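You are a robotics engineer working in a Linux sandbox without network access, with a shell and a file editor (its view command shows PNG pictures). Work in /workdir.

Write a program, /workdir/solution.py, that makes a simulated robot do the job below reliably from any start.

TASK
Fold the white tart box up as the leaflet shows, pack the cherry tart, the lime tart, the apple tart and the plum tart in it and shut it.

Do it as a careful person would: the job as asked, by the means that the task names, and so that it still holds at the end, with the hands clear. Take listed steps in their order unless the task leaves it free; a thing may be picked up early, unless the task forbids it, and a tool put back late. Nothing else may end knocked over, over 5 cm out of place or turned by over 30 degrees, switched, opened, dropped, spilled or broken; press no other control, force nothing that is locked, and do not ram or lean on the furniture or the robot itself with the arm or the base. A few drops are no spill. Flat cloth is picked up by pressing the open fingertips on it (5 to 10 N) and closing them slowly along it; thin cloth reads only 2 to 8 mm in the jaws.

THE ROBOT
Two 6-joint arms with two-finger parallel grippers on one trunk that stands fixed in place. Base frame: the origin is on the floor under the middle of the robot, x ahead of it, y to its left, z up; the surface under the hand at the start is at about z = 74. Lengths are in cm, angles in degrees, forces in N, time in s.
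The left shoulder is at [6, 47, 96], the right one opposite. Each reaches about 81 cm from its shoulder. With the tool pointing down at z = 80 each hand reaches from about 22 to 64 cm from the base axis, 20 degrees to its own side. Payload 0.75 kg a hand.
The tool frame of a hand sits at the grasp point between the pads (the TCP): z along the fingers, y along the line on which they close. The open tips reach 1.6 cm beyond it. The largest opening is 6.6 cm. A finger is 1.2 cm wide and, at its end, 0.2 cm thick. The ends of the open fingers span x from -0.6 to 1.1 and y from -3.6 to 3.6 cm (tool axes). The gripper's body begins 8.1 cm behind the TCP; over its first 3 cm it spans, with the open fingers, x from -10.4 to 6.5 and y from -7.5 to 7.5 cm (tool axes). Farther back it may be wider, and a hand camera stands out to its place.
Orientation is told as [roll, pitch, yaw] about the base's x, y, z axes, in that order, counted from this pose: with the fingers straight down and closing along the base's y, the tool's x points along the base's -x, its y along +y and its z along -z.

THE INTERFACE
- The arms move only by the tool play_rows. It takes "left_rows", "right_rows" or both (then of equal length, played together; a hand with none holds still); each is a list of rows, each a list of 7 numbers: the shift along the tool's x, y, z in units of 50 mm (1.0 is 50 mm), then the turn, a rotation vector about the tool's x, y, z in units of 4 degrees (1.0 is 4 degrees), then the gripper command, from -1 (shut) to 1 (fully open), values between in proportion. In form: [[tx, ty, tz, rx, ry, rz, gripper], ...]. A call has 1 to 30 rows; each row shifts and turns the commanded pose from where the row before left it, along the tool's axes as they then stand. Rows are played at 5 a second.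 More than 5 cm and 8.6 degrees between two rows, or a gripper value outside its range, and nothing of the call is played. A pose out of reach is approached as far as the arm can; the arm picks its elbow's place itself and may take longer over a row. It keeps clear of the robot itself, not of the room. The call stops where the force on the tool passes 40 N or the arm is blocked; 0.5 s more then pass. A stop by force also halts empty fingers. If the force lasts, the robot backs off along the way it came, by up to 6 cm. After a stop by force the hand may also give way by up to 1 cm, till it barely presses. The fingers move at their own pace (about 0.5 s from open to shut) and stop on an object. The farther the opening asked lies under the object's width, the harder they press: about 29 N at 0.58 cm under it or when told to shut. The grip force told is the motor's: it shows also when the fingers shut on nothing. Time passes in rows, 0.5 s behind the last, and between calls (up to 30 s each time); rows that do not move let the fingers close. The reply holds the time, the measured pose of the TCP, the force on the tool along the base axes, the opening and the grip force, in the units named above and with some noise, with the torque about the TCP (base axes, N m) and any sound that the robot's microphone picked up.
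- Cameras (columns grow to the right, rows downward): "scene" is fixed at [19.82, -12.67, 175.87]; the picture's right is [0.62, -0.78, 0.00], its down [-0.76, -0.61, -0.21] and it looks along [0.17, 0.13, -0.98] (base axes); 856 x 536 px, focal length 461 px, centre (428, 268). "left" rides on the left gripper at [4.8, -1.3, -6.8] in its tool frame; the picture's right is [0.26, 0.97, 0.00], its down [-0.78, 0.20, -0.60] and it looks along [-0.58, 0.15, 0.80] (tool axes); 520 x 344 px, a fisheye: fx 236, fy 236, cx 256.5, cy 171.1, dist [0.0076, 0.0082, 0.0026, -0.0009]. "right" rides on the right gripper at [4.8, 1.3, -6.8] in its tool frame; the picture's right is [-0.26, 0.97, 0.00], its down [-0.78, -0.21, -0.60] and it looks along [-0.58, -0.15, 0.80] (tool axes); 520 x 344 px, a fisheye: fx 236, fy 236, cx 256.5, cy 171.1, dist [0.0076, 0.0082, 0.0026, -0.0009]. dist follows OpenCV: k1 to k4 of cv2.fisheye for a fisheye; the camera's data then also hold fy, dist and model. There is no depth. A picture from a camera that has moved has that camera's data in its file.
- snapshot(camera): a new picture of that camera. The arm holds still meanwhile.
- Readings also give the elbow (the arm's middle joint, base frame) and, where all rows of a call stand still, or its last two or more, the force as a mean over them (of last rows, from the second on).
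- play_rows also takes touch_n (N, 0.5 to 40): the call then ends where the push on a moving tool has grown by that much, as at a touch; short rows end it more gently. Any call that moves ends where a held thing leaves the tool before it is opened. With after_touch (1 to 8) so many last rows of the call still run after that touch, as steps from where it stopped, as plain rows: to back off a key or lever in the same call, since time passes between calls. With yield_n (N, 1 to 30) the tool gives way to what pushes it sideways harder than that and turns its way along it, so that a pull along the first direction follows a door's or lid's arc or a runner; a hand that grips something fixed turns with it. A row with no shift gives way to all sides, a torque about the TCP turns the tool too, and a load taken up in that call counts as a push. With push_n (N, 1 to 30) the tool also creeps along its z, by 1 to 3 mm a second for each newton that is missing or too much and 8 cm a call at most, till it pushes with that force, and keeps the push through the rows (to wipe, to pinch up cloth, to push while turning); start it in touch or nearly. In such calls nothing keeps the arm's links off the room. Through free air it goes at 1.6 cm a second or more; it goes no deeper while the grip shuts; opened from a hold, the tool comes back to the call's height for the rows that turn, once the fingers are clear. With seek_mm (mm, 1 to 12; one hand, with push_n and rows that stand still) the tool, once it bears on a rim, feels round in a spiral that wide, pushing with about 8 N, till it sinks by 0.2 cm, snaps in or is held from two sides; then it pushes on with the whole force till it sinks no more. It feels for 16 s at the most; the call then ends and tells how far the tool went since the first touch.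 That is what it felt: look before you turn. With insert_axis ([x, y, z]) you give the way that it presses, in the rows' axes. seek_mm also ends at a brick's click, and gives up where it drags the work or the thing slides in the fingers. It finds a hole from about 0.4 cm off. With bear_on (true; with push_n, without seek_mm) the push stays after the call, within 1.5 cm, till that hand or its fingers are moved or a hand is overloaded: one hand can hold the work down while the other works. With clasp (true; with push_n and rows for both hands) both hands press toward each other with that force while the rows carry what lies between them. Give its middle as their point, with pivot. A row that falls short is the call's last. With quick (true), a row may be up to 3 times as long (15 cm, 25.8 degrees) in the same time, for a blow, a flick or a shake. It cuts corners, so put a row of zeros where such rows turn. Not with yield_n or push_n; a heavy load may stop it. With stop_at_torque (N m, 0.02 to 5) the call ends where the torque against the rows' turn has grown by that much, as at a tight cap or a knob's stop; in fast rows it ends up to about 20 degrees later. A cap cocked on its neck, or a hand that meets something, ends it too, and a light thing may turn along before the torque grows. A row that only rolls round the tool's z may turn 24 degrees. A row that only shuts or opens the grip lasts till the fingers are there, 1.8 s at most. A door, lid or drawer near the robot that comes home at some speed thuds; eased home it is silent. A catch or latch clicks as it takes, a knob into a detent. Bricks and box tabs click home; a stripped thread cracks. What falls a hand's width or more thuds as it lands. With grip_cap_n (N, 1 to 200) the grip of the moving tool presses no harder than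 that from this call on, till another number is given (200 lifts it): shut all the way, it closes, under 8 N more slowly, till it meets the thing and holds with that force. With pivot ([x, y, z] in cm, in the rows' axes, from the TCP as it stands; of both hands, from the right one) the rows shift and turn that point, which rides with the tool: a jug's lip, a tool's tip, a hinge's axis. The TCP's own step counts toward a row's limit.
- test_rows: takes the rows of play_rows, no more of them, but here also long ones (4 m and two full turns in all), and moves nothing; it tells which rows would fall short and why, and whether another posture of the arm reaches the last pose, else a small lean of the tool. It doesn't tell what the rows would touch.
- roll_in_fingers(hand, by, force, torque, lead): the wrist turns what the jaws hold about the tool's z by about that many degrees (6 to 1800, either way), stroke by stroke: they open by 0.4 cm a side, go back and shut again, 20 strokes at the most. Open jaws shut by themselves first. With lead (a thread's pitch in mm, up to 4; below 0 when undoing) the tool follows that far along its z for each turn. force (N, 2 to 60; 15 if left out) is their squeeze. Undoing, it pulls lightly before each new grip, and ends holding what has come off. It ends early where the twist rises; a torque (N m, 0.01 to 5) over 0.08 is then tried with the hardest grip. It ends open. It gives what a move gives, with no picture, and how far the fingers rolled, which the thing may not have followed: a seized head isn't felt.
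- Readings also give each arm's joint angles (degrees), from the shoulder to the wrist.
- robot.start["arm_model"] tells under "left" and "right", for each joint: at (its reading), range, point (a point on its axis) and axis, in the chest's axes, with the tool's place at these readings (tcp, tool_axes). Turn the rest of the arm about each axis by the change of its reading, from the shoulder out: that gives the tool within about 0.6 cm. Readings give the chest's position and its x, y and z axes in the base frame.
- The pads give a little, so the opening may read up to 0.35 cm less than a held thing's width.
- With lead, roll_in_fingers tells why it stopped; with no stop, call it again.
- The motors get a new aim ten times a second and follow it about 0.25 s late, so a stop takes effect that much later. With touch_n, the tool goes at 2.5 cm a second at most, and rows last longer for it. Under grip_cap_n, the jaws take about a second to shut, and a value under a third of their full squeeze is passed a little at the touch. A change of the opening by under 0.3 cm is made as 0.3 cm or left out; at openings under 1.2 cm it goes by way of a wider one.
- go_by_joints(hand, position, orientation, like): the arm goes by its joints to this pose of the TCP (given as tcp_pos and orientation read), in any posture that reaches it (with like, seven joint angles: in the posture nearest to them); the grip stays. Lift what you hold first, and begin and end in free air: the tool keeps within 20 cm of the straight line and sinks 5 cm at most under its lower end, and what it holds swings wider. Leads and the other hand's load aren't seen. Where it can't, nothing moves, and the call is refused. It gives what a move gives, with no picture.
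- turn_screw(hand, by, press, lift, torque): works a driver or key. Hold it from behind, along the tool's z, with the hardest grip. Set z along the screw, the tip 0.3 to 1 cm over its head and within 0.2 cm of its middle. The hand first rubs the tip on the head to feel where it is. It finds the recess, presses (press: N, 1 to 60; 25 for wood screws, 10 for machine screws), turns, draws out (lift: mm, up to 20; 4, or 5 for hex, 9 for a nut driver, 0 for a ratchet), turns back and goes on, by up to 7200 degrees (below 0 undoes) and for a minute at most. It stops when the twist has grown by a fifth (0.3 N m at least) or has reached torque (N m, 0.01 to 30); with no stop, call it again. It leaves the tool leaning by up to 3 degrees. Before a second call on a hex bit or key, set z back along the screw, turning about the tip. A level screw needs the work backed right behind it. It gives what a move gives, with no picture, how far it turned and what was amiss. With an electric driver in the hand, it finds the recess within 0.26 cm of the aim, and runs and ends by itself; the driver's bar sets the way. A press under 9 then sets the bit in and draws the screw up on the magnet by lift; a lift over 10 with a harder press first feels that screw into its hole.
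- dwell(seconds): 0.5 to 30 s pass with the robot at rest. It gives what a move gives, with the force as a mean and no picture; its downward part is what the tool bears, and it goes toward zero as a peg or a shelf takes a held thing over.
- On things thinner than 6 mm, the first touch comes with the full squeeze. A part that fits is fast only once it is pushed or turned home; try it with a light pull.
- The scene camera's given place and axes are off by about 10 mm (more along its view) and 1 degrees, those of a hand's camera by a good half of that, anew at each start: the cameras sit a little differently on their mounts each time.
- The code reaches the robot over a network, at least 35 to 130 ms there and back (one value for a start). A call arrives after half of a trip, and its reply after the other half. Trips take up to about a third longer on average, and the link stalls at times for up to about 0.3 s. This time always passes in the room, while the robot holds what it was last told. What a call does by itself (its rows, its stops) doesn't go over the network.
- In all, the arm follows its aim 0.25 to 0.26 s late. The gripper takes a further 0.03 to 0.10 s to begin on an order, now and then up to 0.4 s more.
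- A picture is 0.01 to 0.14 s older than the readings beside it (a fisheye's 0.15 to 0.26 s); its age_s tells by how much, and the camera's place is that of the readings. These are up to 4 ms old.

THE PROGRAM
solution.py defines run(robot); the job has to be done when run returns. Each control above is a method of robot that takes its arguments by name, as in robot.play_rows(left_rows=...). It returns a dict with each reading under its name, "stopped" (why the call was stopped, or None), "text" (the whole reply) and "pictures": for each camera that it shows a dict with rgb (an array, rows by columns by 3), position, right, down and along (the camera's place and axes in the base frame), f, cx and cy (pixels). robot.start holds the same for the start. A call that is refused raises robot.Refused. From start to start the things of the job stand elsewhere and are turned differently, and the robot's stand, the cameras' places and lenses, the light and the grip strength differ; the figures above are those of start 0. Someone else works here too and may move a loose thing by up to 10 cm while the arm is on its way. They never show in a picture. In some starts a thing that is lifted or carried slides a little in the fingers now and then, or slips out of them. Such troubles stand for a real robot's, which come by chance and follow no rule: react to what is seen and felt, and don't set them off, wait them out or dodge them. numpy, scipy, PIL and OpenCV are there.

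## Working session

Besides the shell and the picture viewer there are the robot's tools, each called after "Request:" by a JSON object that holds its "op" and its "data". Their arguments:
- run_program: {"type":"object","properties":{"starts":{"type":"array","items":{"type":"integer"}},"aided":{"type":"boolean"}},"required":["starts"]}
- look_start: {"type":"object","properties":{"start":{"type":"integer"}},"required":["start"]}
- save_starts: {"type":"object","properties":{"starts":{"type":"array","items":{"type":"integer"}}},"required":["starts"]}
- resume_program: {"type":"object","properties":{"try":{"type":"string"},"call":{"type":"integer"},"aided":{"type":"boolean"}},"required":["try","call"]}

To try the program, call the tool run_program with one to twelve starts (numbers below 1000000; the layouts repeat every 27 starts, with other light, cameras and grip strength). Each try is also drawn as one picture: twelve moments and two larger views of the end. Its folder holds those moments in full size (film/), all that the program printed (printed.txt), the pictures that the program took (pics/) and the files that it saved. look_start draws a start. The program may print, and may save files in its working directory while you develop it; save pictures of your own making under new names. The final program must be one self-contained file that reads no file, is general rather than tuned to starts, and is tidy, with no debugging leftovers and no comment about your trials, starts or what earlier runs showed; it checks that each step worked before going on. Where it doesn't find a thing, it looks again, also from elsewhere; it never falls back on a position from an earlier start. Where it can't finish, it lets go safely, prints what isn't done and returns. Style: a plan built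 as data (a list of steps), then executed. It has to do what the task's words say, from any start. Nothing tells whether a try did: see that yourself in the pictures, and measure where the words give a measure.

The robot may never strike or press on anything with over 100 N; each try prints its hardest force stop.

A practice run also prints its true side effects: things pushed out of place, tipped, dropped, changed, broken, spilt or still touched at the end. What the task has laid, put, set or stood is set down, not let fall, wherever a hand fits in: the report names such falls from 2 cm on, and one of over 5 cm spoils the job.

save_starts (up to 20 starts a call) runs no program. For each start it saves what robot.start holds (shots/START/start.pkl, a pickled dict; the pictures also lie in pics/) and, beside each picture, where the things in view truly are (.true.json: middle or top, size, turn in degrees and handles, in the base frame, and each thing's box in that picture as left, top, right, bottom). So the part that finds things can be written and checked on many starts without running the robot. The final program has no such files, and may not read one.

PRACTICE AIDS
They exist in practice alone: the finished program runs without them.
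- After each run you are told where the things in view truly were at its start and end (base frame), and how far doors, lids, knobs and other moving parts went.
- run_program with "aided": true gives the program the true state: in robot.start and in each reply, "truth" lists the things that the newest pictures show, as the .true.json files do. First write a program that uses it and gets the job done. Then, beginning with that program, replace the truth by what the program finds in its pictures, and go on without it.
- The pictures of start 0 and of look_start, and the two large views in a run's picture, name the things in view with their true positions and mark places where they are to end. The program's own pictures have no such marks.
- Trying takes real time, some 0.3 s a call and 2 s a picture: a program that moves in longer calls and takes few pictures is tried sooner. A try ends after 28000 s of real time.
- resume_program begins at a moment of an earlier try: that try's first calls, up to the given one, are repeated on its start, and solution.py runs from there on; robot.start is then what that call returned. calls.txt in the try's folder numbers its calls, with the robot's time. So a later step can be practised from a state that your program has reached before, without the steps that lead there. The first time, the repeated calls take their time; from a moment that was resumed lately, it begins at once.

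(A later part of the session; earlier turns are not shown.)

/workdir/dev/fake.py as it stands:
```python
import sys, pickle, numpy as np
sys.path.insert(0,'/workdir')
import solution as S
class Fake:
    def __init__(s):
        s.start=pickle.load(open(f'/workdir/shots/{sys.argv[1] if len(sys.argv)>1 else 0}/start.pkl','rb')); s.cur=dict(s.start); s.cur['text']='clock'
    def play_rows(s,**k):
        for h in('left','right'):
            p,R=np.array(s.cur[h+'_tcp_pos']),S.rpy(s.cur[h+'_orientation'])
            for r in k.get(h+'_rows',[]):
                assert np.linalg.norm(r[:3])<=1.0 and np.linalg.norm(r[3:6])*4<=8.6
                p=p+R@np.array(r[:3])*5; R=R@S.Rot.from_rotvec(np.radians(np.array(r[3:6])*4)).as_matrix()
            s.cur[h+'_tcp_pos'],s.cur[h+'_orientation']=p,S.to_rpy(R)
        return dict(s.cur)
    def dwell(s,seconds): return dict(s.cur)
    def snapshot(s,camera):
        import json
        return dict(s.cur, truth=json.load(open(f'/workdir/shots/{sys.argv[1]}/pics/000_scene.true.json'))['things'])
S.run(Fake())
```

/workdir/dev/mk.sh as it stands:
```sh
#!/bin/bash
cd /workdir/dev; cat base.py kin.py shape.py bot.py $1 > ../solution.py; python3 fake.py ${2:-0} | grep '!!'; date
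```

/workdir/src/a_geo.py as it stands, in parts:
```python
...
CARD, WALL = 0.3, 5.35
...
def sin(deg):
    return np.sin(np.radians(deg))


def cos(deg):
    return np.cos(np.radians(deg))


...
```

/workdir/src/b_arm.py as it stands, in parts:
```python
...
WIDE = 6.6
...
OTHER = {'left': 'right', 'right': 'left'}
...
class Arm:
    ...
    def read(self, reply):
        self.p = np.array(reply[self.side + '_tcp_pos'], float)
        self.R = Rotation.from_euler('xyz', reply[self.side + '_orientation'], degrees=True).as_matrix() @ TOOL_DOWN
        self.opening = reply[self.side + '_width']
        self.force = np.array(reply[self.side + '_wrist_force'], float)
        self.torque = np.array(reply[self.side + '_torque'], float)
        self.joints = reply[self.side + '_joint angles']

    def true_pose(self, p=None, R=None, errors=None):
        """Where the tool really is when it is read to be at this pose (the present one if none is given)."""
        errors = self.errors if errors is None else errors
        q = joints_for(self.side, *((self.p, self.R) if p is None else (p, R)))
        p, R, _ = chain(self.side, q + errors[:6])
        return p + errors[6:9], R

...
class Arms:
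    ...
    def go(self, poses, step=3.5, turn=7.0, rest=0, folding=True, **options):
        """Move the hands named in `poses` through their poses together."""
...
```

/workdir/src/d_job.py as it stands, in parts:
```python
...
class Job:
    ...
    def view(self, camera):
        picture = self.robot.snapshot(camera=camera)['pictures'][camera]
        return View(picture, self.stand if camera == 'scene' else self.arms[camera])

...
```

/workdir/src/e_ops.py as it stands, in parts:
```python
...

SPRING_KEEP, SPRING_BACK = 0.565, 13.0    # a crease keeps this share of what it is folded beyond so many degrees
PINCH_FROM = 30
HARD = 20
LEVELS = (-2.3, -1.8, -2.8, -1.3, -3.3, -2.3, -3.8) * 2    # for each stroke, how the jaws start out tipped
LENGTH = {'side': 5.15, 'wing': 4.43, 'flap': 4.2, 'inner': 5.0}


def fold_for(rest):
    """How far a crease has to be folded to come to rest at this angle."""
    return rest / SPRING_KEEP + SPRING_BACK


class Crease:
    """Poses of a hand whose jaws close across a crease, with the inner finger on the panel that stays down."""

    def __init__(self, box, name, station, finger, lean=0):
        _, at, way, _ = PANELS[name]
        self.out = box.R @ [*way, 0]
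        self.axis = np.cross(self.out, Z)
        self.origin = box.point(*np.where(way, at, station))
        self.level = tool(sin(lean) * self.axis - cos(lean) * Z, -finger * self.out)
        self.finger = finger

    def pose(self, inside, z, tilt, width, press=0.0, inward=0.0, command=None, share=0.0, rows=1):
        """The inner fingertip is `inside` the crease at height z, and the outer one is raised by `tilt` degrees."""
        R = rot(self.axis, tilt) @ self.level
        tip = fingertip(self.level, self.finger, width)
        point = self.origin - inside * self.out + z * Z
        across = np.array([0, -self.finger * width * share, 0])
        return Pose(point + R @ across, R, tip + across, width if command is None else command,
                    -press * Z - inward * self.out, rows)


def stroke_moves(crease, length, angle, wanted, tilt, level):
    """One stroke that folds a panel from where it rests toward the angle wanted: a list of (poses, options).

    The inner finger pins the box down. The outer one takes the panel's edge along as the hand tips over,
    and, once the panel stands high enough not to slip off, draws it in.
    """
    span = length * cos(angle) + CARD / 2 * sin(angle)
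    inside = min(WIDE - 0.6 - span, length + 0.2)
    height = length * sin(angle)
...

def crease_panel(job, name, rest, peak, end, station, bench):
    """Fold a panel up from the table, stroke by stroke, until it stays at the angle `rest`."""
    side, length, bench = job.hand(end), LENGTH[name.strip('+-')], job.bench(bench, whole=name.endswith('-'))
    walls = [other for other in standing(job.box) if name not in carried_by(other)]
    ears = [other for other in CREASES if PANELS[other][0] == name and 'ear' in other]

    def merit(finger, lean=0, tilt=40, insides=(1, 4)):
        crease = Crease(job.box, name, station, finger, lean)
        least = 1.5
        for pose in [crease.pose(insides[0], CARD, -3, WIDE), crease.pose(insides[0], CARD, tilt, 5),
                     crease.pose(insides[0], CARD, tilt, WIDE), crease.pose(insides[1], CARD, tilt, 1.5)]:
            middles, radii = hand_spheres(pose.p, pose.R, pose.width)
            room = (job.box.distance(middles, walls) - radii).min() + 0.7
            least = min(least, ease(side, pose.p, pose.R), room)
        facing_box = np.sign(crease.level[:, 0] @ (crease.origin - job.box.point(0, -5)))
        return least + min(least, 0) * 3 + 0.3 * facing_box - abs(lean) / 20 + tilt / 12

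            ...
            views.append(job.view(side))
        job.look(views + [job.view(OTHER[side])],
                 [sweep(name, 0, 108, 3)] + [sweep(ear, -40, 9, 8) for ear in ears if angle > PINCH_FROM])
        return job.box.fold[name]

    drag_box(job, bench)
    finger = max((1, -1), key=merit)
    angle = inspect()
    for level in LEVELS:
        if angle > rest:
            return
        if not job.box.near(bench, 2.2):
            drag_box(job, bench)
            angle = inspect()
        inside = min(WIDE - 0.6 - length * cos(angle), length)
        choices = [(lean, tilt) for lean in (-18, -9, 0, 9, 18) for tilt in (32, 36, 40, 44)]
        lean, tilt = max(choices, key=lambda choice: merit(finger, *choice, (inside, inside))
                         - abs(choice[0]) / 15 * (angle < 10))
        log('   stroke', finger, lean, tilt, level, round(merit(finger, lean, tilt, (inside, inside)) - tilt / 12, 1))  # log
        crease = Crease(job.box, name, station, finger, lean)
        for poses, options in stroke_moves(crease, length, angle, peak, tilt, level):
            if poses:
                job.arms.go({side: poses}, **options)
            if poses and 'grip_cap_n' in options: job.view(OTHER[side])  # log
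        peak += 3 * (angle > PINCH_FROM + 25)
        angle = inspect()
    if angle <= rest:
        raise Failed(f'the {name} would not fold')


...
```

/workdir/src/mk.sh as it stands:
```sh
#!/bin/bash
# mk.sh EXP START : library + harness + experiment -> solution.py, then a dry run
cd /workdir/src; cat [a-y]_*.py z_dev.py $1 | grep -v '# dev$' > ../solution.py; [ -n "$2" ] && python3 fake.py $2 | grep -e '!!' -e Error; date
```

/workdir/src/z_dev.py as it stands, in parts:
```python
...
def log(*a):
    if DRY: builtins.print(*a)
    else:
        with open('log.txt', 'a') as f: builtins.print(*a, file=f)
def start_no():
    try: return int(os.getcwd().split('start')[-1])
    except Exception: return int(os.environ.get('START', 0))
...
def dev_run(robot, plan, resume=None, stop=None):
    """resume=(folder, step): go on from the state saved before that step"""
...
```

```bash
cd /workdir/src && python3 sk.py 060 '.*' 60 11 | cut -c1-175; cat x9.py | head -60
```

```text
  _0 side- 1|0|44|-1.8     17> 69> 31 err   0.3  -0.6 mv   0.1  -0.1   0.0 | off -0.15  0.41  0.00 Fz 22 w 6.59 | off -0.17  0.40 -0.08 Fz 20 w 4.72
  _0 side- 1|0|40|-2.8     31> 87> 69 err   0.2  -0.6 mv  -0.1  -0.1   0.0 | off -0.47  0.12  0.03 Fz 21 w 6.55 | off -0.16  0.14 -0.18 Fz 20 w 3.94
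  _0 inner 1|0|40|-1.8     13> 56> 25 err   0.2  -0.6 mv   0.1   0.1   0.0 | off -0.34  0.23 -0.03 Fz 21 w 6.55 | off -0.26  0.23 -0.02 Fz 20 w 4.88
  _0 side+ -1|0|44|-3.3    22> 60> 27 err   0.2  -0.6 mv  -0.8  -0.2   2.0 | off -0.01  0.31  0.10 Fz 21 w 6.40 | off  0.02  0.27 -0.00 Fz 18 w 4.49
  _0 side+ -1|0|44|-2.3    27> 80> 37 err   0.2  -0.6 mv  -0.4  -0.2   2.0 | off -0.15  0.36 -0.01 Fz 19 w 6.47 | off -0.05  0.24 -0.13 Fz 14 w 4.02
  _0 side+ -1|0|44|-3.8    37>101> 71 err   0.1  -0.6 mv  -0.6  -0.1   2.0 | off -0.15  0.12  0.12 Fz 19 w 6.51 | off -0.23  0.17 -0.15 Fz 16 w 3.00
  _0 flap -1|0|44|-1.8    21> 92> 42 err   0.2  -0.6 mv   0.0  -0.1   0.0 | off -0.29 -0.37 -0.09 Fz 18 w 6.55 | off -0.21 -0.18 -0.25 Fz 16 w 3.59
  _0 flap -1|0|44|-2.8    42> 99> 46 err   0.2  -0.6 mv   0.1  -0.2   0.0 | off -0.45 -0.37 -0.08 Fz 19 w 6.59 | off -0.39 -0.12 -0.23 Fz 15 w 2.92
  _0 wing+ 1|0|44|-2.8     25> 77> 35 err   0.2  -0.6 mv  -0.1   0.2  -3.0 | off -0.13 -0.39 -0.04 Fz 17 w 6.55 | off  0.02 -0.36 -0.24 Fz 15 w 3.63
  _0 wing+ 1|0|44|-1.3     36>123> 86 err   0.3  -0.7 mv   0.0   0.0   0.0 | off -0.19 -0.33 -0.14 Fz 18 w 6.59 | off -0.42 -0.13 -0.23 Fz 17 w 2.26
  _0 wing- -1|0|36|-1.8    24> 87> 40 err   0.2  -0.6 mv  -0.1   0.0   0.0 | off -0.11 -0.57 -0.06 Fz 19 w 6.59 | off  0.11 -0.63 -0.21 Fz 19 w 4.13
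  _0 wing- -1|0|32|-2.8    40>109> 80 err   0.3  -0.7 mv   0.0  -0.1  -1.0 | off -0.32 -0.28 -0.10 Fz 20 w 6.59 | off -0.10 -0.34 -0.18 Fz 16 w 2.81
  11 side- 1|-18|44|-1.8   13> 60> 27 err   0.2  -0.5 mv   0.2   0.0  -1.0 | off -0.08  0.18 -0.05 Fz 21 w 6.55 | off -0.32  0.21 -0.06 Fz 21 w 4.79
  11 side- 1|-9|36|-2.8    27> 74> 34 err   0.1  -0.5 mv  -0.1   0.0   0.0 | off -0.42  0.10 -0.01 Fz 22 w 6.59 | off -0.24  0.08 -0.07 Fz 18 w 4.43
  11 side- 1|-18|40|-1.3   34> 96> 73 err   0.1  -0.5 mv  -0.1   0.0   0.0 | off -0.08  0.37 -0.03 Fz 21 w 6.52 | off  0.25  0.36 -0.13 Fz 17 w 3.64
  11 inner 1|0|40|-1.8     14> 55> 25 err   0.1  -0.6 mv   0.2  -0.1   0.0 | off -0.31  0.33  0.03 Fz 19 w 6.59 | off -0.21  0.21  0.03 Fz 21 w 4.97
  11 side+ -1|0|44|-2.8    21> 69> 33 err   0.1  -0.4 mv  -0.2  -0.3   4.0 | off -0.00  0.36  0.06 Fz 18 w 6.48 | off  0.30  0.51 -0.11 Fz 17 w 4.28
  11 side+ -1|9|44|-1.3    31> 98> 73 err   0.1  -0.4 mv   0.1   0.0   0.0 | off  0.03  0.29  0.02 Fz 18 w 6.59 | off -0.12  0.19 -0.14 Fz 18 w 3.67
  15 side- -1|18|44|-1.8   12> 61> 27 err   0.1  -0.3 mv   0.0   0.0   0.0 | off -0.18  0.21  0.07 Fz 22 w 6.59 | off -0.23  0.25 -0.00 Fz 21 w 4.83
  15 side- -1|9|36|-2.8    27> 74> 33 err   0.1  -0.2 mv   0.0   0.0   0.0 | off -0.29  0.24  0.12 Fz 24 w 6.56 | off -0.05  0.23 -0.02 Fz 20 w 4.35
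  15 side- -1|18|40|-1.3   33> 89> 63 err   0.1  -0.2 mv   0.0   0.1   0.0 | off -0.23  0.21  0.08 Fz 23 w 6.56 | off  0.05  0.28 -0.03 Fz 19 w 3.84
  15 inner -1|0|40|-1.8    14> 53> 23 err   0.1  -0.1 mv   0.0   0.0   0.0 | off -0.32  0.22  0.12 Fz 20 w 6.56 | off -0.24  0.12  0.13 Fz 21 w 4.90
  15 side+ 1|0|44|-1.8     11> 61> 29 err   0.1  -0.2 mv  -0.1   0.2  -2.0 | off -0.06  0.24  0.12 Fz 21 w 6.59 | off  0.10  0.17  0.13 Fz 16 w 4.80
  15 side+ 1|0|44|-2.8     29> 90> 43 err   0.0  -0.2 mv   0.0   0.0  -1.0 | off -0.08  0.26  0.19 Fz 21 w 6.46 | off -0.04  0.20  0.04 Fz 18 w 3.90
  15 side+ 1|0|44|-1.3     40>118> 79 err   0.0  -0.3 mv   0.1   0.0   0.0 | off -0.16  0.17  0.13 Fz 20 w 6.59 | off -0.38 -0.01  0.07 Fz 19 w 2.72
  15 flap -1|0|44|-1.8    26>104> 50 err   0.1  -0.1 mv   0.0   0.0   0.0 | off -0.21 -0.20 -0.03 Fz 24 w 6.59 | off -0.17  0.23 -0.17 Fz 17 w 3.10
  15 wing+ -1|0|44|-2.8    29>120> 58 err   0.2  -0.3 mv   0.1   0.0   0.0 | off -0.04 -0.21  0.08 Fz 19 w 6.50 | off -0.39 -0.23 -0.43 Fz 14 w 2.18
  15 wing+ -1|0|44|-1.3    58>155> 91 err   0.1  -0.2 mv   0.0   0.0   0.0 | off -0.07 -0.37  0.01 Fz 19 w 6.59 | off -0.41 -0.22 -0.12 Fz 18 w 1.66
  15 wing- 1|0|32|-1.3     28> 72> 34 err   0.2  -0.3 mv   0.0   0.0   0.0 | off -0.38 -0.24  0.03 Fz 21 w 6.56 | off -0.17 -0.19 -0.01 Fz 18 w 4.26
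  15 wing- 1|0|32|-3.3     34> 85> 66 err   0.2  -0.3 mv   0.0   0.0   0.0 | off -0.43 -0.17  0.07 Fz 23 w 6.56 | off -0.37 -0.11 -0.08 Fz 19 w 3.68
  16 side- 1|-18|44|-1.8   12> 60> 28 err  -0.1  -0.1 mv   0.1  -0.1   0.0 | off -0.11  0.16 -0.04 Fz 19 w 6.60 | off -0.27  0.11 -0.03 Fz 20 w 4.75
  16 side- 1|-18|40|-2.8   28> 84> 39 err  -0.0  -0.1 mv  -0.2   0.0   0.0 | off -0.11  0.36  0.00 Fz 20 w 6.59 | off -0.05  0.26 -0.10 Fz 20 w 4.12
  16 side- 1|-18|40|-1.3   39>105> 73 err  -0.0  -0.0 mv   0.0   0.0   0.0 | off -0.02  0.30 -0.03 Fz 22 w 6.51 | off  0.29  0.25 -0.13 Fz 19 w 3.02
  16 inner 1|0|40|-1.8     18> 62> 30 err  -0.0  -0.1 mv   0.0   0.0   0.0 | off -0.07  0.18  0.03 Fz 22 w 6.58 | off -0.01  0.18  0.06 Fz 20 w 4.76
  16 side+ -1|9|44|-1.8    15> 65> 31 err  -0.1  -0.1 mv   0.0  -0.1   2.0 | off  0.02  0.21  0.04 Fz 20 w 6.59 | off  0.31  0.22  0.02 Fz 15 w 4.74
  16 side+ -1|0|44|-2.8    31> 99> 74 err  -0.1  -0.1 mv   0.3  -0.1   0.0 | off  0.01  0.16  0.09 Fz 19 w 6.51 | off -0.01  0.17 -0.11 Fz 17 w 3.72
  16 flap 1|0|44|-1.8     22> 93> 43 err  -0.2  -0.4 mv   0.0   0.0   0.0 | off -0.30 -0.21 -0.04 Fz 23 w 6.54 | off -0.24  0.10 -0.14 Fz 16 w 3.61
  16 flap 1|0|44|-2.8     43> 99> 47 err  -0.2  -0.4 mv   0.0  -0.2   0.0 | off -0.25 -0.27 -0.02 Fz 22 w 6.58 | off -0.20 -0.04 -0.09 Fz 20 w 2.97
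  16 wing+ 1|0|44|-2.8     36>125> 83 err  -0.0  -0.4 mv   0.1  -0.1   0.0 | off  0.01 -0.20  0.02 Fz 19 w 6.51 | off -0.20 -0.03 -0.19 Fz 17 w 1.85
  16 wing- -1|0|32|-1.8    27> 82> 38 err   0.0  -0.2 mv   0.0   0.0   0.0 | off -0.25 -0.17  0.04 Fz 20 w 6.54 | off  0.05 -0.30 -0.11 Fz 16 w 4.12
  16 wing- -1|0|32|-2.8    38>101> 79 err  -0.1  -0.1 mv  -0.1   0.0   0.0 | off -0.21 -0.25  0.03 Fz 21 w 6.57 | off  0.05 -0.40 -0.10 Fz 19 w 3.22
  21 side- 1|-18|44|-1.8   12> 65> 28 err  -0.0  -0.1 mv   0.0  -0.1   0.0 | off -0.06  0.30  0.03 Fz 22 w 6.55 | off -0.00  0.38  0.02 Fz 20 w 5.10
  21 side- 1|-9|36|-2.8    28> 79> 36 err   0.0  -0.0 mv  -0.1   0.0   1.0 | off -0.29  0.26  0.09 Fz 22 w 6.57 | off -0.11  0.25 -0.07 Fz 20 w 4.28
  21 side- 1|-18|40|-1.3   36> 95> 69 err   0.0  -0.0 mv   0.1   0.0   0.0 | off -0.65  0.33  0.05 Fz 24 w 6.54 | off -0.26  0.36 -0.20 Fz 21 w 3.40
  21 inner 1|0|40|-1.8     18> 60> 29 err  -0.1  -0.2 mv   0.1   0.0   0.0 | off -0.37  0.36  0.04 Fz 21 w 6.57 | off -0.24  0.24  0.04 Fz 22 w 4.72
  21 side+ -1|0|44|-1.8    18> 68> 31 err  -0.1  -0.0 mv   0.0  -0.2   3.0 | off  0.08  0.06  0.05 Fz 18 w 6.60 | off  0.02 -0.05  0.02 Fz 16 w 4.62
  21 side+ -1|9|44|-2.8    30> 98> 73 err  -0.1  -0.0 mv   0.1   0.0   1.0 | off  0.07  0.12  0.02 Fz 21 w 6.50 | off -0.21  0.02 -0.13 Fz 15 w 3.60
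  21 flap 1|0|44|-1.8     28>111> 53 err  -0.0  -0.1 mv   0.0   0.0   0.0 | off -0.25  0.04  0.11 Fz 29 w 6.55 | off -0.24  0.49 -0.06 Fz 22 w 2.90
  21 wing+ 1|0|44|-2.8     31>113> 85 err  -0.1   0.1 mv   0.1   0.0   0.0 | off -0.07  0.03  0.19 Fz 22 w 6.43 | off -0.01  0.07 -0.05 Fz 19 w 2.92
  21 wing- -1|0|32|-2.8    15> 59> 26 err  -0.1  -0.1 mv   0.0   0.0   0.0 | off -0.30  0.17  0.16 Fz 26 w 6.54 | off  0.03  0.17  0.04 Fz 22 w 4.65
  21 wing- -1|0|32|-1.3    26> 73> 33 err  -0.1  -0.1 mv   0.0   0.0   0.0 | off -0.22  0.07  0.15 Fz 24 w 6.55 | off  0.10  0.12  0.08 Fz 22 w 4.28
  21 wing- -1|0|32|-3.3    33> 84> 71 err  -0.1  -0.1 mv  -0.1   0.0  -1.0 | off -0.13  0.22  0.19 Fz 26 w 6.58 | off -0.19  0.27  0.20 Fz 22 w 4.14
  24 side- 1|0|40|-1.8     19> 68> 31 err   0.3   0.7 mv   0.0   0.0   0.0 | off -0.09  0.06 -0.07 Fz 20 w 6.59 | off -0.16 -0.02 -0.14 Fz 18 w 4.74
  24 side- 1|0|40|-2.8     31> 89> 65 err   0.3   0.7 mv   0.0   0.0   0.0 | off -0.28  0.12 -0.04 Fz 20 w 6.59 | off  0.05  0.15 -0.21 Fz 17 w 3.96
  24 inner 1|0|40|-1.8     20> 69> 33 err   0.2   0.6 mv   0.1   0.0   0.0 | off -0.15  0.03 -0.07 Fz 19 w 6.60 | off -0.05  0.01 -0.04 Fz 21 w 4.81
  24 side+ -1|0|44|-2.8    23> 74> 34 err   0.3   0.7 mv   0.0  -0.3   3.0 | off  0.08  0.35 -0.08 Fz 18 w 6.50 | off  0.06  0.37 -0.17 Fz 14 w 4.30
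  24 side+ -1|0|44|-1.3    34>103> 74 err   0.2   0.7 mv   0.0   0.0   0.0 | off -0.00  0.23 -0.06 Fz 18 w 6.58 | off -0.25  0.11 -0.28 Fz 15 w 3.34
  24 flap 1|0|44|-1.8     25>105> 52 err   0.3   0.6 mv   0.0   0.0   0.0 | off -0.20 -0.21  0.10 Fz 20 w 6.60 | off -0.16  0.31  0.08 Fz 15 w 3.46
  24 wing+ 1|0|44|-2.8     22> 79> 36 err   0.3   0.7 mv  -0.1   0.2  -2.0 | off -0.19 -0.34  0.20 Fz 22 w 6.46 | off  0.07 -0.32 -0.07 Fz 14 w 3.76
  24 wing+ 1|0|44|-1.3     36>122> 87 err   0.2   0.7 mv   0.0   0.0   0.0 | off -0.22 -0.28  0.12 Fz 20 w 6.60 | off -0.32 -0.28  0.07 Fz 21 w 2.54
  24 wing- -1|0|36|-1.8    22> 74> 34 err   0.2   0.6 mv  -0.1   0.0   0.0 | off -0.30 -0.20  0.05 Fz 19 w 6.58 | off -0.23 -0.06  0.03 Fz 19 w 4.30
  24 wing- -1|0|32|-2.8    34> 90> 74 err   0.2   0.6 mv  -0.1   0.0   0.0 | off -0.27 -0.07  0.06 Fz 18 w 6.59 | off -0.05  0.04  0.01 Fz 16 w 3.76
  _5 side- 1|-18|40|-2.8   11> 53> 24 err  -0.0   0.5 mv   0.4  -0.1   1.0 | off -0.24  0.34 -0.15 Fz 21 w 6.56 | off -0.45  0.20 -0.19 Fz  0 w 4.69
  _5 side- 1|-9|32|-1.3    24> 63> 27 err  -0.1   0.4 mv   0.0   0.0   0.0 | off -0.36  0.21 -0.16 Fz 18 w 6.60 | off -0.23  0.19 -0.21 Fz 17 w 4.64
  _5 side- 1|-18|44|-3.3   27> 76> 35 err  -0.0   0.5 mv   0.1  -0.1   1.0 | off -0.33  0.33 -0.11 Fz 20 w 6.56 | off -0.53  0.19 -0.14 Fz 21 w 4.35
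  _5 side- 1|-9|36|-2.3    35> 87> 63 err  -0.1   0.5 mv   0.0   0.0   0.0 | off -0.40  0.36 -0.16 Fz 19 w 6.58 | off -0.10  0.38 -0.23 Fz 19 w 3.88
  _5 inner 1|0|40|-1.8     15> 50> 22 err   0.0   0.3 mv   0.0  -0.3   0.0 | off -0.16  0.42 -0.15 Fz 16 w 6.60 | off -0.07  0.25 -0.16 Fz 17 w 4.67
  _7 side- 1|-9|36|-1.8    12> 52> 22 err   0.2   0.0 mv   0.0   0.0   0.0 | off -0.40  0.16  0.05 Fz 23 w 6.54 | off -0.18  0.19 -0.04 Fz 21 w 5.02
  _7 side- 1|-18|40|-2.8   22> 72> 33 err   0.2   0.1 mv  -0.1   0.0   0.0 | off -0.12  0.34  0.05 Fz 22 w 6.60 | off -0.08  0.35 -0.03 Fz 20 w 4.65
  _7 side- 1|-9|32|-1.3    33> 79> 61 err   0.3   0.1 mv   0.1   0.0   1.0 | off -0.18  0.25  0.05 Fz 19 w 6.57 | off  0.14  0.29 -0.06 Fz 18 w 4.22
  _7 inner 1|0|40|-1.8     12> 53> 24 err   0.2  -0.0 mv   0.1   0.0   1.0 | off -0.29  0.13  0.02 Fz 20 w 6.57 | off -0.20  0.19  0.01 Fz 18 w 4.84
  _7 side+ -1|9|44|-1.3    21> 66> 31 err   0.2   0.1 mv  -0.4  -0.3   4.0 | off -0.09  0.28  0.02 Fz 19 w 6.60 | off  0.12  0.40 -0.05 Fz 15 w 4.34
  _7 side+ -1|0|44|-3.3    31> 94> 72 err   0.2   0.0 mv   0.1  -0.1   3.0 | off -0.07  0.15  0.13 Fz 19 w 6.48 | off -0.02  0.25 -0.06 Fz 16 w 3.69
  _7 flap 1|0|44|-1.8     26>101> 52 err   0.1  -0.1 mv   0.0   0.0   0.0 | off -0.47 -0.17  0.09 Fz 22 w 6.60 | off -0.39  0.15 -0.04 Fz  4 w 3.29
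  _7 wing+ 1|0|44|-1.3     11> 27> 27 err   0.2  -0.0 mv  -0.4   0.3  -3.0 | off -0.31 -0.22  0.10 Fz 22 w 6.60 | off  0.04 -0.22 -0.10 Fz  3 w 4.22
  _7 wing+ 1|0|44|-3.3     26> 95> 45 err   0.2  -0.1 mv   0.0   0.1  -1.0 | off  0.08 -0.29  0.19 Fz 21 w 6.48 | off  0.01 -0.22 -0.09 Fz 15 w 3.29
  _7 wing+ 1|0|44|-2.3     45>149> 93 err   0.2  -0.1 mv   0.0   0.0   0.0 | off -0.15 -0.11  0.11 Fz 21 w 6.57 | off -0.23 -0.13  0.11 Fz 22 w 1.74
  _7 wing- -1|0|32|-1.8    26> 72> 33 err   0.2  -0.1 mv   0.0   0.0   0.0 | off -0.33 -0.19  0.07 Fz 24 w 6.54 | off -0.02 -0.13 -0.01 Fz 20 w 4.22
  _7 wing- -1|0|32|-2.8    33> 87> 68 err   0.1  -0.1 mv   0.0   0.0   0.0 | off -0.34 -0.20  0.10 Fz 24 w 6.57 | off  0.00 -0.10 -0.01 Fz 18 w 3.63
def roll_front(job):
    side, other = job.hand(1), job.hand(-1)
    U = 3.0
    def finger(which, v, z, lean, width, push=(0, 0, 0), u=0, **more):
        return Stance(job.box, 90 + 90 * job.near, -90, lean).at(u, v, z, width, (0, which, 0), push, **more)
    def lifting(radius, angle, along=0.0, inward=0.0, u=0):
        push = 0, -along * sin(angle) - inward * cos(angle), along * cos(angle) - inward * sin(angle)
        return finger(1, 8.15 + radius * cos(angle), 0.15 + radius * sin(angle), 42, WIDE, push, u)
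    def rolling(v, z, lean, push, outside=8.45):
        return finger(-1, v, z, lean, (outside - v) / cos(lean), push, U)
    job.travel(**{side: finger(1, 18, 7, 42, WIDE)})
    job.arms.go({side: [finger(1, 16.5, 1, 42, WIDE), lifting(7, 3.5), lifting(6, 4), lifting(5.85, 4, 0, 5)]
                 + [lifting(5.85, angle, 4, 5) for angle in range(12, 70, 8)]}, step=1.2)
    job.arms.go({side: [lifting(5.9, 52, 2, 3), lifting(6, 36), lifting(7.2, 22), lifting(7, 8, u=U), lifting(5, 13, u=U)]}, step=1.2)
    job.arms.go({side: [lifting(4.2, angle, 4, u=U) for angle in (25, 40, 55, 70, 80)]}, step=1.2)
    job.view(other)
    job.arms.go({side: [rolling(4.1, 7.0, 35, (0, 0, 0), 8.7), rolling(3.9, 5.4, 22, (0, 0, -1), 8.6), rolling(4.4, 3.6, 10, (0, 1, -4))]}, step=1, grip_cap_n=200)
    job.arms.go({side: [rolling(5.2, 2.5, 3, (0, 1, -5)), rolling(6, 2, 0, (0, 0, -5))]}, step=0.7)
    job.view(other)
    for k in range(3):
        job.arms.go({side: [finger(-1, 7.3, 1.3, 0, 1.0, (0, 0, -6), U, command=0, rows=8)]})
        job.view(other)
        if job.arms[side].opening < 1.1: break
        w = job.arms[side].opening + 0.6
        job.arms.go({side: [finger(-1, 8.3 - w, 2, 0, w, (0, 0, 0), U, rows=3)]})
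    job.arms.go({side: [finger(-1, 7.3, 1.5, 0, 1.0, (0, 0, -2), U, command=0, rows=3)]})
def top(job):
    side, other = job.hand(1), job.hand(-1)
    U = 3.0
    def finger(which, v, z, lean, width, push=(0, 0, 0), u=U, **more):
        return Stance(job.box, 90 + 90 * job.near, -90, lean).at(u, v, z, width, (0, which, 0), push, **more)
    s = Stance(job.box, 90, 40, 35)
    def at(z, down=0, **k): return s.at(-5.5, 7.75, z, 0.0, push=-down * Z, **k)
    here = Pose(*job.arms[other].want, (0, 0, 0))
    job.arms.go({other: [raised(here, 82), s.at(-5, -5, 9, 0), s.at(-6.5, 3, 9, 0), at(8)]}, rest=2)
    job.view(other)
    job.arms.go({side: [finger(-1, 7.3, 1.5, 0, 1.0, (0, 0, -2), command=0.9, rows=4)]})
    job.view(other)
    for V in (3, 10, 17, 24, 30):
        job.arms.go({other: [at(5.6, V, rows=3)]}, step=1, rest=2)
        job.view(other)
    job.arms.go({side: [finger(-1, 7.3, 1.5, 0, 1.0, (0, 0, -2), command=0, rows=4)]})
    job.view(other)
    job.arms.go({side: [finger(-1, 6.5, 1.5, 0, 2.6, rows=3)]})
    job.view(other)
    job.arms.go({other: [at(8)]}, rest=2)
    job.view(other)
PLAN = [None] * 10 + [(roll_front,), (top,)]
PLAN = [p or (park, 1) for p in PLAN]
def attempt(job, step, *a): step(job, *a)
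def run(robot): dev_run(robot, PLAN, resume=('048_start19', 11))
```

```bash
cd /workdir/src && cp -r /workdir/src /workdir/src_060 2>/dev/null; python3 - <<'E'
import re
s=open('e_ops.py').read()
a=s.index('def stroke_moves'); b=s.index('def crease_panel')
new='''def meet_edge(job, side, crease, inside):
    """Slide the outer fingertip over the table till it nudges a low panel's edge; the crease moves with it."""
    tilt, press = -6, 7
    z = -WIDE * sin(tilt)
    way = [crease.pose(inside + along, z + above, tilt, WIDE, down, drag, share=1, rows=rows)
           for along, above, down, drag, rows in ((-1, 4, 0, 0, 1), (-1, 0.4, 0, 0, 2), (-1, 0, press, 0, 2),
                                                  (-0.7, 0, press, 0.7 * press, 2), (0.5, 0, press, 0.7 * press, 3))]
    job.arms.go({side: way}, rest=1)
    p, R = job.arms[side].true_pose()
    crease.origin += crease.out * ((p - way[-1].p + (R - way[-1].R) @ way[-1].tip) @ crease.out - 0.5)


def stroke(job, side, crease, length, angle, wanted, tilt):
    """Fold a panel from where it rests toward the angle wanted.

    The inner finger pins the box down. The outer one takes the panel's edge along as the hand tips over,
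    and, once the panel stands high enough not to slip off, draws it in.
    """
    span, height = length * cos(angle) + CARD / 2 * sin(angle), length * sin(angle)
    low, pinch = height < 1, angle > PINCH_FROM and wanted > 130
    inside = min(WIDE - span - (0 if low else 0.6), length + 0.2)
    under = 1.2 if low else 0.8

    def width(tilt):
        return inside * cos(tilt) + np.sqrt(max(length ** 2 - (height + inside * sin(tilt)) ** 2, 0))

    def at(tilt, width, press, command=None, rows=1):
        return crease.pose(inside, CARD, tilt, width, press, 2, command, rows=rows)

    while not pinch and tilt > 5 and tilt + np.degrees(np.arcsin(min((height + inside * sin(tilt)) / length, 1))) > wanted:
        tilt -= 1
    if low:    # the jaws tighten by steps while the outer fingertip comes off the table
        meet_edge(job, side, crease, inside)
        way = [at(-3.2, WIDE, PRESS, rows=4)] + [at(level, WIDE, PRESS, WIDE - under * share, rows=4)
                                                 for level, share in ((-2.4, 1 / 3), (-1.2, 2 / 3), (0, 1))]
    else:
        job.arms.go({side: [crease.pose(inside, height + 4, -1, WIDE), crease.pose(inside, CARD + 0.4, -1, WIDE, rows=2),
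                            crease.pose(inside, CARD, -1, WIDE, PRESS, rows=3)]})
        way = [at(-1, inside + span, PRESS, inside + span - under, rows=5)]
    if low: job.arms.go({side: way}, grip_cap_n=SQUEEZE); way = []  # log
    job.arms.go({side: way + [at(t, width(t), PRESS, width(t) - under) for t in tilt * np.array([0.22, 0.6, 1])]},
                grip_cap_n=SQUEEZE)
    job.view(OTHER[side])  # log
    closed = width(tilt)
    if pinch:
        folded = min(wanted, 90 + tilt + np.degrees(np.arcsin(min(inside * cos(tilt) / length, 1))))
        closed = min((inside * sin(folded) + CARD) / sin(folded - tilt), closed - under)
        press, rows = (HARD, 10) if folded > 135 else (10, 2)
        way = [at(tilt, w, force) for w, force in np.linspace((width(tilt) - under, 10), (closed, press), 6)]
        job.arms.go({side: way + [at(tilt, closed, press, closed - 0.4, rows)]}, grip_cap_n=30)
        job.view(OTHER[side])  # log
    way = [crease.pose(inside, CARD, tilt, w, 5) for w in np.linspace(closed, WIDE, int((WIDE - closed) / 0.6) + 3)]
    job.arms.go({side: way + [crease.pose(inside, 3, tilt * 0.7, WIDE), crease.pose(inside, 8, tilt * 0.3, WIDE)]})


'''
s=s[:a]+new+s[b:]
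s=s.replace('''HARD = 20
LEVELS = (-2.3, -1.8, -2.8, -1.3, -3.3, -2.3, -3.8) * 2    # for each stroke, how the jaws start out tipped
''','''PRESS, HARD, SQUEEZE = 17, 20, 9    # N
''')
s=s.replace("    for level in LEVELS:\n","    for _ in range(14):\n")
s=s.replace("log('   stroke', finger, lean, tilt, level, round","log('   stroke', finger, lean, tilt, SQUEEZE, round")
a=s.index("        crease = Crease(job.box, name, station, finger, lean)\n        for poses"); b=s.index("        peak += 3")
s=s[:a]+"        stroke(job, side, Crease(job.box, name, station, finger, lean), length, angle, peak, tilt)\n"+s[b:]
s=s.replace('''SPRING_KEEP, SPRING_BACK = 0.565, 13.0    # a crease keeps this share of what it is folded beyond so many degrees
''','')
a=s.index('def fold_for'); b=s.index('class Crease'); s=s[:a]+s[b:]
open('e_ops.py','w').write(s)
E
grep -n "fold_for\|SPRING_" *.py | grep -v '^x\|^t'
cat > x11.py <<'E'
SQUEEZE = (7, 10)[start_no() % 2]
PLAN = [(find_box,), (scout,), (make_room,), (crease_panel, 'side-', 10, 147, 1, 6, 3.5), (crease_panel, 'inner', 10, 90, 1, 0, 3), (crease_panel, 'side+', 25, 147, 1, 5.6, 3.5),
        (crease_panel, 'flap', 10, 100, -1, 0, 2), (crease_panel, 'wing+', 10, 160, -1, -21, 2), (crease_panel, 'wing-', 10, 160, -1, -21, 2)]
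def run(robot): dev_run(robot, PLAN)
E
./mk.sh x11.py 5
```

```text
   !!EASE 49 left [-0.1  3. ] [ -36.04   77.     19.4   -10.87   83.23 -125.26]
   !!EASE 51 left [-1.2  5. ] [ -48.86   53.23   79.4    44.46   24.83 -173.47]
   !!EASE 52 left [-1.  3.] [-50.39  51.01  82.51  58.45  25.17 173.11]
!! sim time 213.8
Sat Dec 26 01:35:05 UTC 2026
```

```bash
cd /workdir/src && python3 fake.py 5 | grep -v TRUTH | sed -n '/STEP 3/,/STEP 5/p' | cut -c1-140; grep -h '!!' ../runs/060_start*/log.txt | grep -v heard | cut -c1-130
```

```text
STEP 3 after call 23 t=48 crease_panel ['side-', 10, 147, 1, 6, 3.5]
[24] t=51 l want [-3.  11.   2.8] off [ 0.22 -0.33  0.74] r [-0.4 -0.9 -0.6] F [-1. -2. -0.] T [-0.01 -0.03  0.01] w 3.0 gf 0.1
[24] t=51 r want [ -3.  -19.    2.8] off [0.07 0.31 0.5 ] r [ 0.5 -0.6  0.6] F [ 1. -0. -0.] T [-0.02 -0.01  0.04] w 3.0 gf 0.1
[25] t=57 l want [-9.23 11.76 11.  ] off [ 0.64 -0.6   2.01] r [-1.4 -2.3  0.1] F [-1. -2. -0.] T [-0.01 -0.03  0.01] w 3.0 gf 0.1
[25] t=57 r want [ -3.8  -17.75  11.  ] off [0.44 0.77 2.  ] r [ 2.  -1.8  0.6] F [ 1. -0. -0.] T [-0.02 -0.01  0.04] w 3.0 gf 0.1
[26] t=59 r want [-19.  -34.5  21.6] off [ 0.12 -0.08  0.63] r [ 0.7 -1.1 -0.5] F [ 1. -0. -0.] T [-0.02 -0.01  0.04] w 6.6 gf 0.1
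[27] t=61 l want [-13.45   5.55  12.1 ] off [ 0.09 -0.4   1.41] r [-1.5 -1.1  0.1] F [-1. -2. -0.] T [-0.02 -0.03  0.01] w 6.6 gf 0.1
[28] t=62 l want [-2.45  5.55 12.1 ] off [ 0.59 -0.26  1.18] r [-1.1 -1.2 -0.1] F [-1. -2. -0.] T [-0.02 -0.03  0.01] w 6.6 gf 0.1
   stroke 1 0 32 10 1.7
[29] t=66 l want [-12.76   6.     0.  ] off [1.95 0.56 0.26] r [-0.2 -1.6  0.4] F [-1. -2. -0.] T [-0.02 -0.03  0.01] w 6.6 gf 0.1
[30] t=70 l want [-4.25  6.    0.3 ] off [-0.04  1.02 -1.38] r [1.1 1.4 0.7] F [-1. -2. -0.] T [-0.02 -0.03  0.01] w 5.4 gf 0.1
[31] t=71 l want [-4.25  6.    0.3 ] off [ 0.96  1.27 -1.37] r [ 1.9 -1.3  0.6] F [-1. -2. -0.] T [-0.02 -0.03  0.01] w 5.12 gf 0.1
[32] t=73 l want [-4.25  6.    8.  ] off [ 0.22 -0.48  1.7 ] r [-1.4 -1.4  0.1] F [-1. -2. -0.] T [-0.02 -0.03  0.01] w 6.6 gf 0.1
[33] t=75 l want [-13.45   5.55  12.1 ] off [ 0.1  -0.39  1.41] r [-1.5 -1.2  0.1] F [-1. -2. -0.] T [-0.02 -0.03  0.01] w 6.6 gf 0.1
[34] t=76 l want [-2.45  5.55 12.1 ] off [ 0.6  -0.26  1.18] r [-1.1 -1.2 -0.1] F [-1. -2. -0.] T [-0.02 -0.03  0.01] w 6.6 gf 0.1
STEP 4 after call 34 t=76 crease_panel ['inner', 10, 90, 1, 0, 3]
[35] t=79 l want [-3.  11.   2.8] off [ 0.37 -0.02  0.54] r [-0.4 -0.6 -0.2] F [-1. -2. -0.] T [-0.02 -0.03  0.01] w 3.0 gf 0.1
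[35] t=79 r want [ -3.  -19.    2.8] off [0.12 0.3  0.51] r [ 0.4 -0.6  0.6] F [ 1. -0. -0.] T [-0.02 -0.01  0.04] w 3.0 gf 0.1
[36] t=85 l want [-8.35 10.46 11.  ] off [ 0.5  -0.74  1.84] r [-1.8 -1.9  0.1] F [-1. -2. -0.] T [-0.02 -0.03  0.01] w 3.0 gf 0.1
[36] t=85 r want [ -8.35 -19.54  11.  ] off [0.53 0.72 1.75] r [ 1.7 -1.9 -0.1] F [ 1. -0. -0.] T [-0.02 -0.01  0.04] w 3.0 gf 0.1
[37] t=87 r want [-14.  -34.   21.6] off [ 0.12 -0.08  0.63] r [ 0.7 -1.1 -0.5] F [ 1. -0. -0.] T [-0.02 -0.01  0.04] w 6.6 gf 0.1
[38] t=91 l want [-0.45 19.2  12.1 ] off [ 0.4  -0.05  1.22] r [-1.  -1.5 -0.2] F [-1. -2. -0.] T [-0.02 -0.03  0.01] w 6.6 gf 0.1
[39] t=92 l want [-0.45  8.2  12.1 ] off [ 0.33 -0.57  1.03] r [-1.1 -1.1  0.1] F [-1. -2. -0.] T [-0.02 -0.03  0.01] w 6.6 gf 0.1
   stroke 1 0 40 10 1.5
[40] t=96 l want [ 0.   18.36  0.  ] off [-0.41 -1.74  0.23] r [-1.4 -0.3 -0.4] F [-1. -2. -0.] T [-0.02 -0.03  0.01] w 6.6 gf 0.1
[41] t=99 l want [ 0.   10.06  0.3 ] off [-1.    0.07 -1.25] r [ 1.3  1.2 -0.6] F [-1. -2. -0.] T [-0.02 -0.03  0.01] w 5.4 gf 0.1
[42] t=102 l want [ 0.   10.06  0.3 ] off [-1.31 -1.05 -1.38] r [-1.8  2.3 -0.6] F [-1. -2. -0.] T [-0.02 -0.03  0.01] w 4.92 gf 0.1
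[43] t=104 l want [ 0.   10.06  8.  ] off [ 0.44 -0.23  1.53] r [-1.4 -1.2 -0.1] F [-1. -2. -0.] T [-0.02 -0.03  0.01] w 6.6 gf 0.1
[44] t=105 l want [-0.45 19.2  12.1 ] off [ 0.36 -0.1   1.22] r [-1.1 -1.4 -0. ] F [-1. -2. -0.] T [-0.02 -0.03  0.01] w 6.6 gf 0.1
[45] t=107 l want [-0.45  8.2  12.1 ] off [ 0.28 -0.62  1.03] r [-1.2 -1.   0.1] F [-1. -2. -0.] T [-0.02 -0.03  0.01] w 6.6 gf 0.1
STEP 5 after call 45 t=107 crease_panel ['side+', 25, 147, 1, 5.6, 3.5]
   !! ['stopped in row 13 (left hand): the held thing left the tool; the commanded pose is now the measured one']
   !! ['stopped in row 6 (left hand): the held thing left the tool; the commanded pose is now the measured one']
   !! ['stopped in row 3 (left hand): the held thing left the tool; the commanded pose is now the measured one']
   !! ['stopped in row 8 (left hand): the held thing left the tool; the commanded pose is now the measured one']
   !! ['stopped in row 5 (left hand): the force on the tool passed its limit at 48 N (the readings are from after the stop); the c
   !! ['stopped in row 7 (left hand): the held thing left the tool; the commanded pose is now the measured one']
   !! ['stopped in row 2 (left hand): the held thing left the tool; the commanded pose is now the measured one']
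   !! ['stopped in row 5 (left hand): the held thing left the tool; the commanded pose is now the measured one']
   !! ['stopped in row 8 (right hand): the held thing left the tool; the commanded pose is now the measured one']
   !! ['stopped in row 16 (right hand): the held thing left the tool; the commanded pose is now the measured one']
   !! ['stopped in row 2 (right hand): the held thing left the tool; the commanded pose is now the measured one']
   !! ['stopped in row 9 (left hand): the held thing left the tool; the commanded pose is now the measured one']
   !! ['stopped in row 5 (left hand): the held thing left the tool; the commanded pose is now the measured one']
   !! ['stopped in row 1 (left hand): the held thing left the tool; the commanded pose is now the measured one']
   !! ['stopped in row 13 (left hand): the held thing left the tool; the commanded pose is now the measured one']
   !! ['stopped in row 13 (left hand): the held thing left the tool; the commanded pose is now the measured one']
   !!EASE 230 left [-0.2  3. ] [ -45.67   33.71  126.18 -111.8    28.32  -29.77]
   !! ["right hand out of reach, approached as far as the arm can: row 4 (row 4: the arm would meet the robot's body; short by 1.0
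   !!EASE 263 right [-0.  3.] [ 51.5   37.21 117.32 105.71  25.36  40.08]
   !! ["right hand out of reach, approached as far as the arm can: row 4 (row 4: the arm would meet the robot's body; short by 0.8
   !! ["right hand out of reach, approached as far as the arm can: row 1 (row 1: the arm would meet the robot's body; short by 0.3
   !! ['stopped in row 13 (left hand): the held thing left the tool; the commanded pose is now the measured one']
   !! ['stopped in row 13 (right hand): the held thing left the tool; the commanded pose is now the measured one']
   !! ['stopped in row 13 (right hand): the held thing left the tool; the commanded pose is now the measured one']
```

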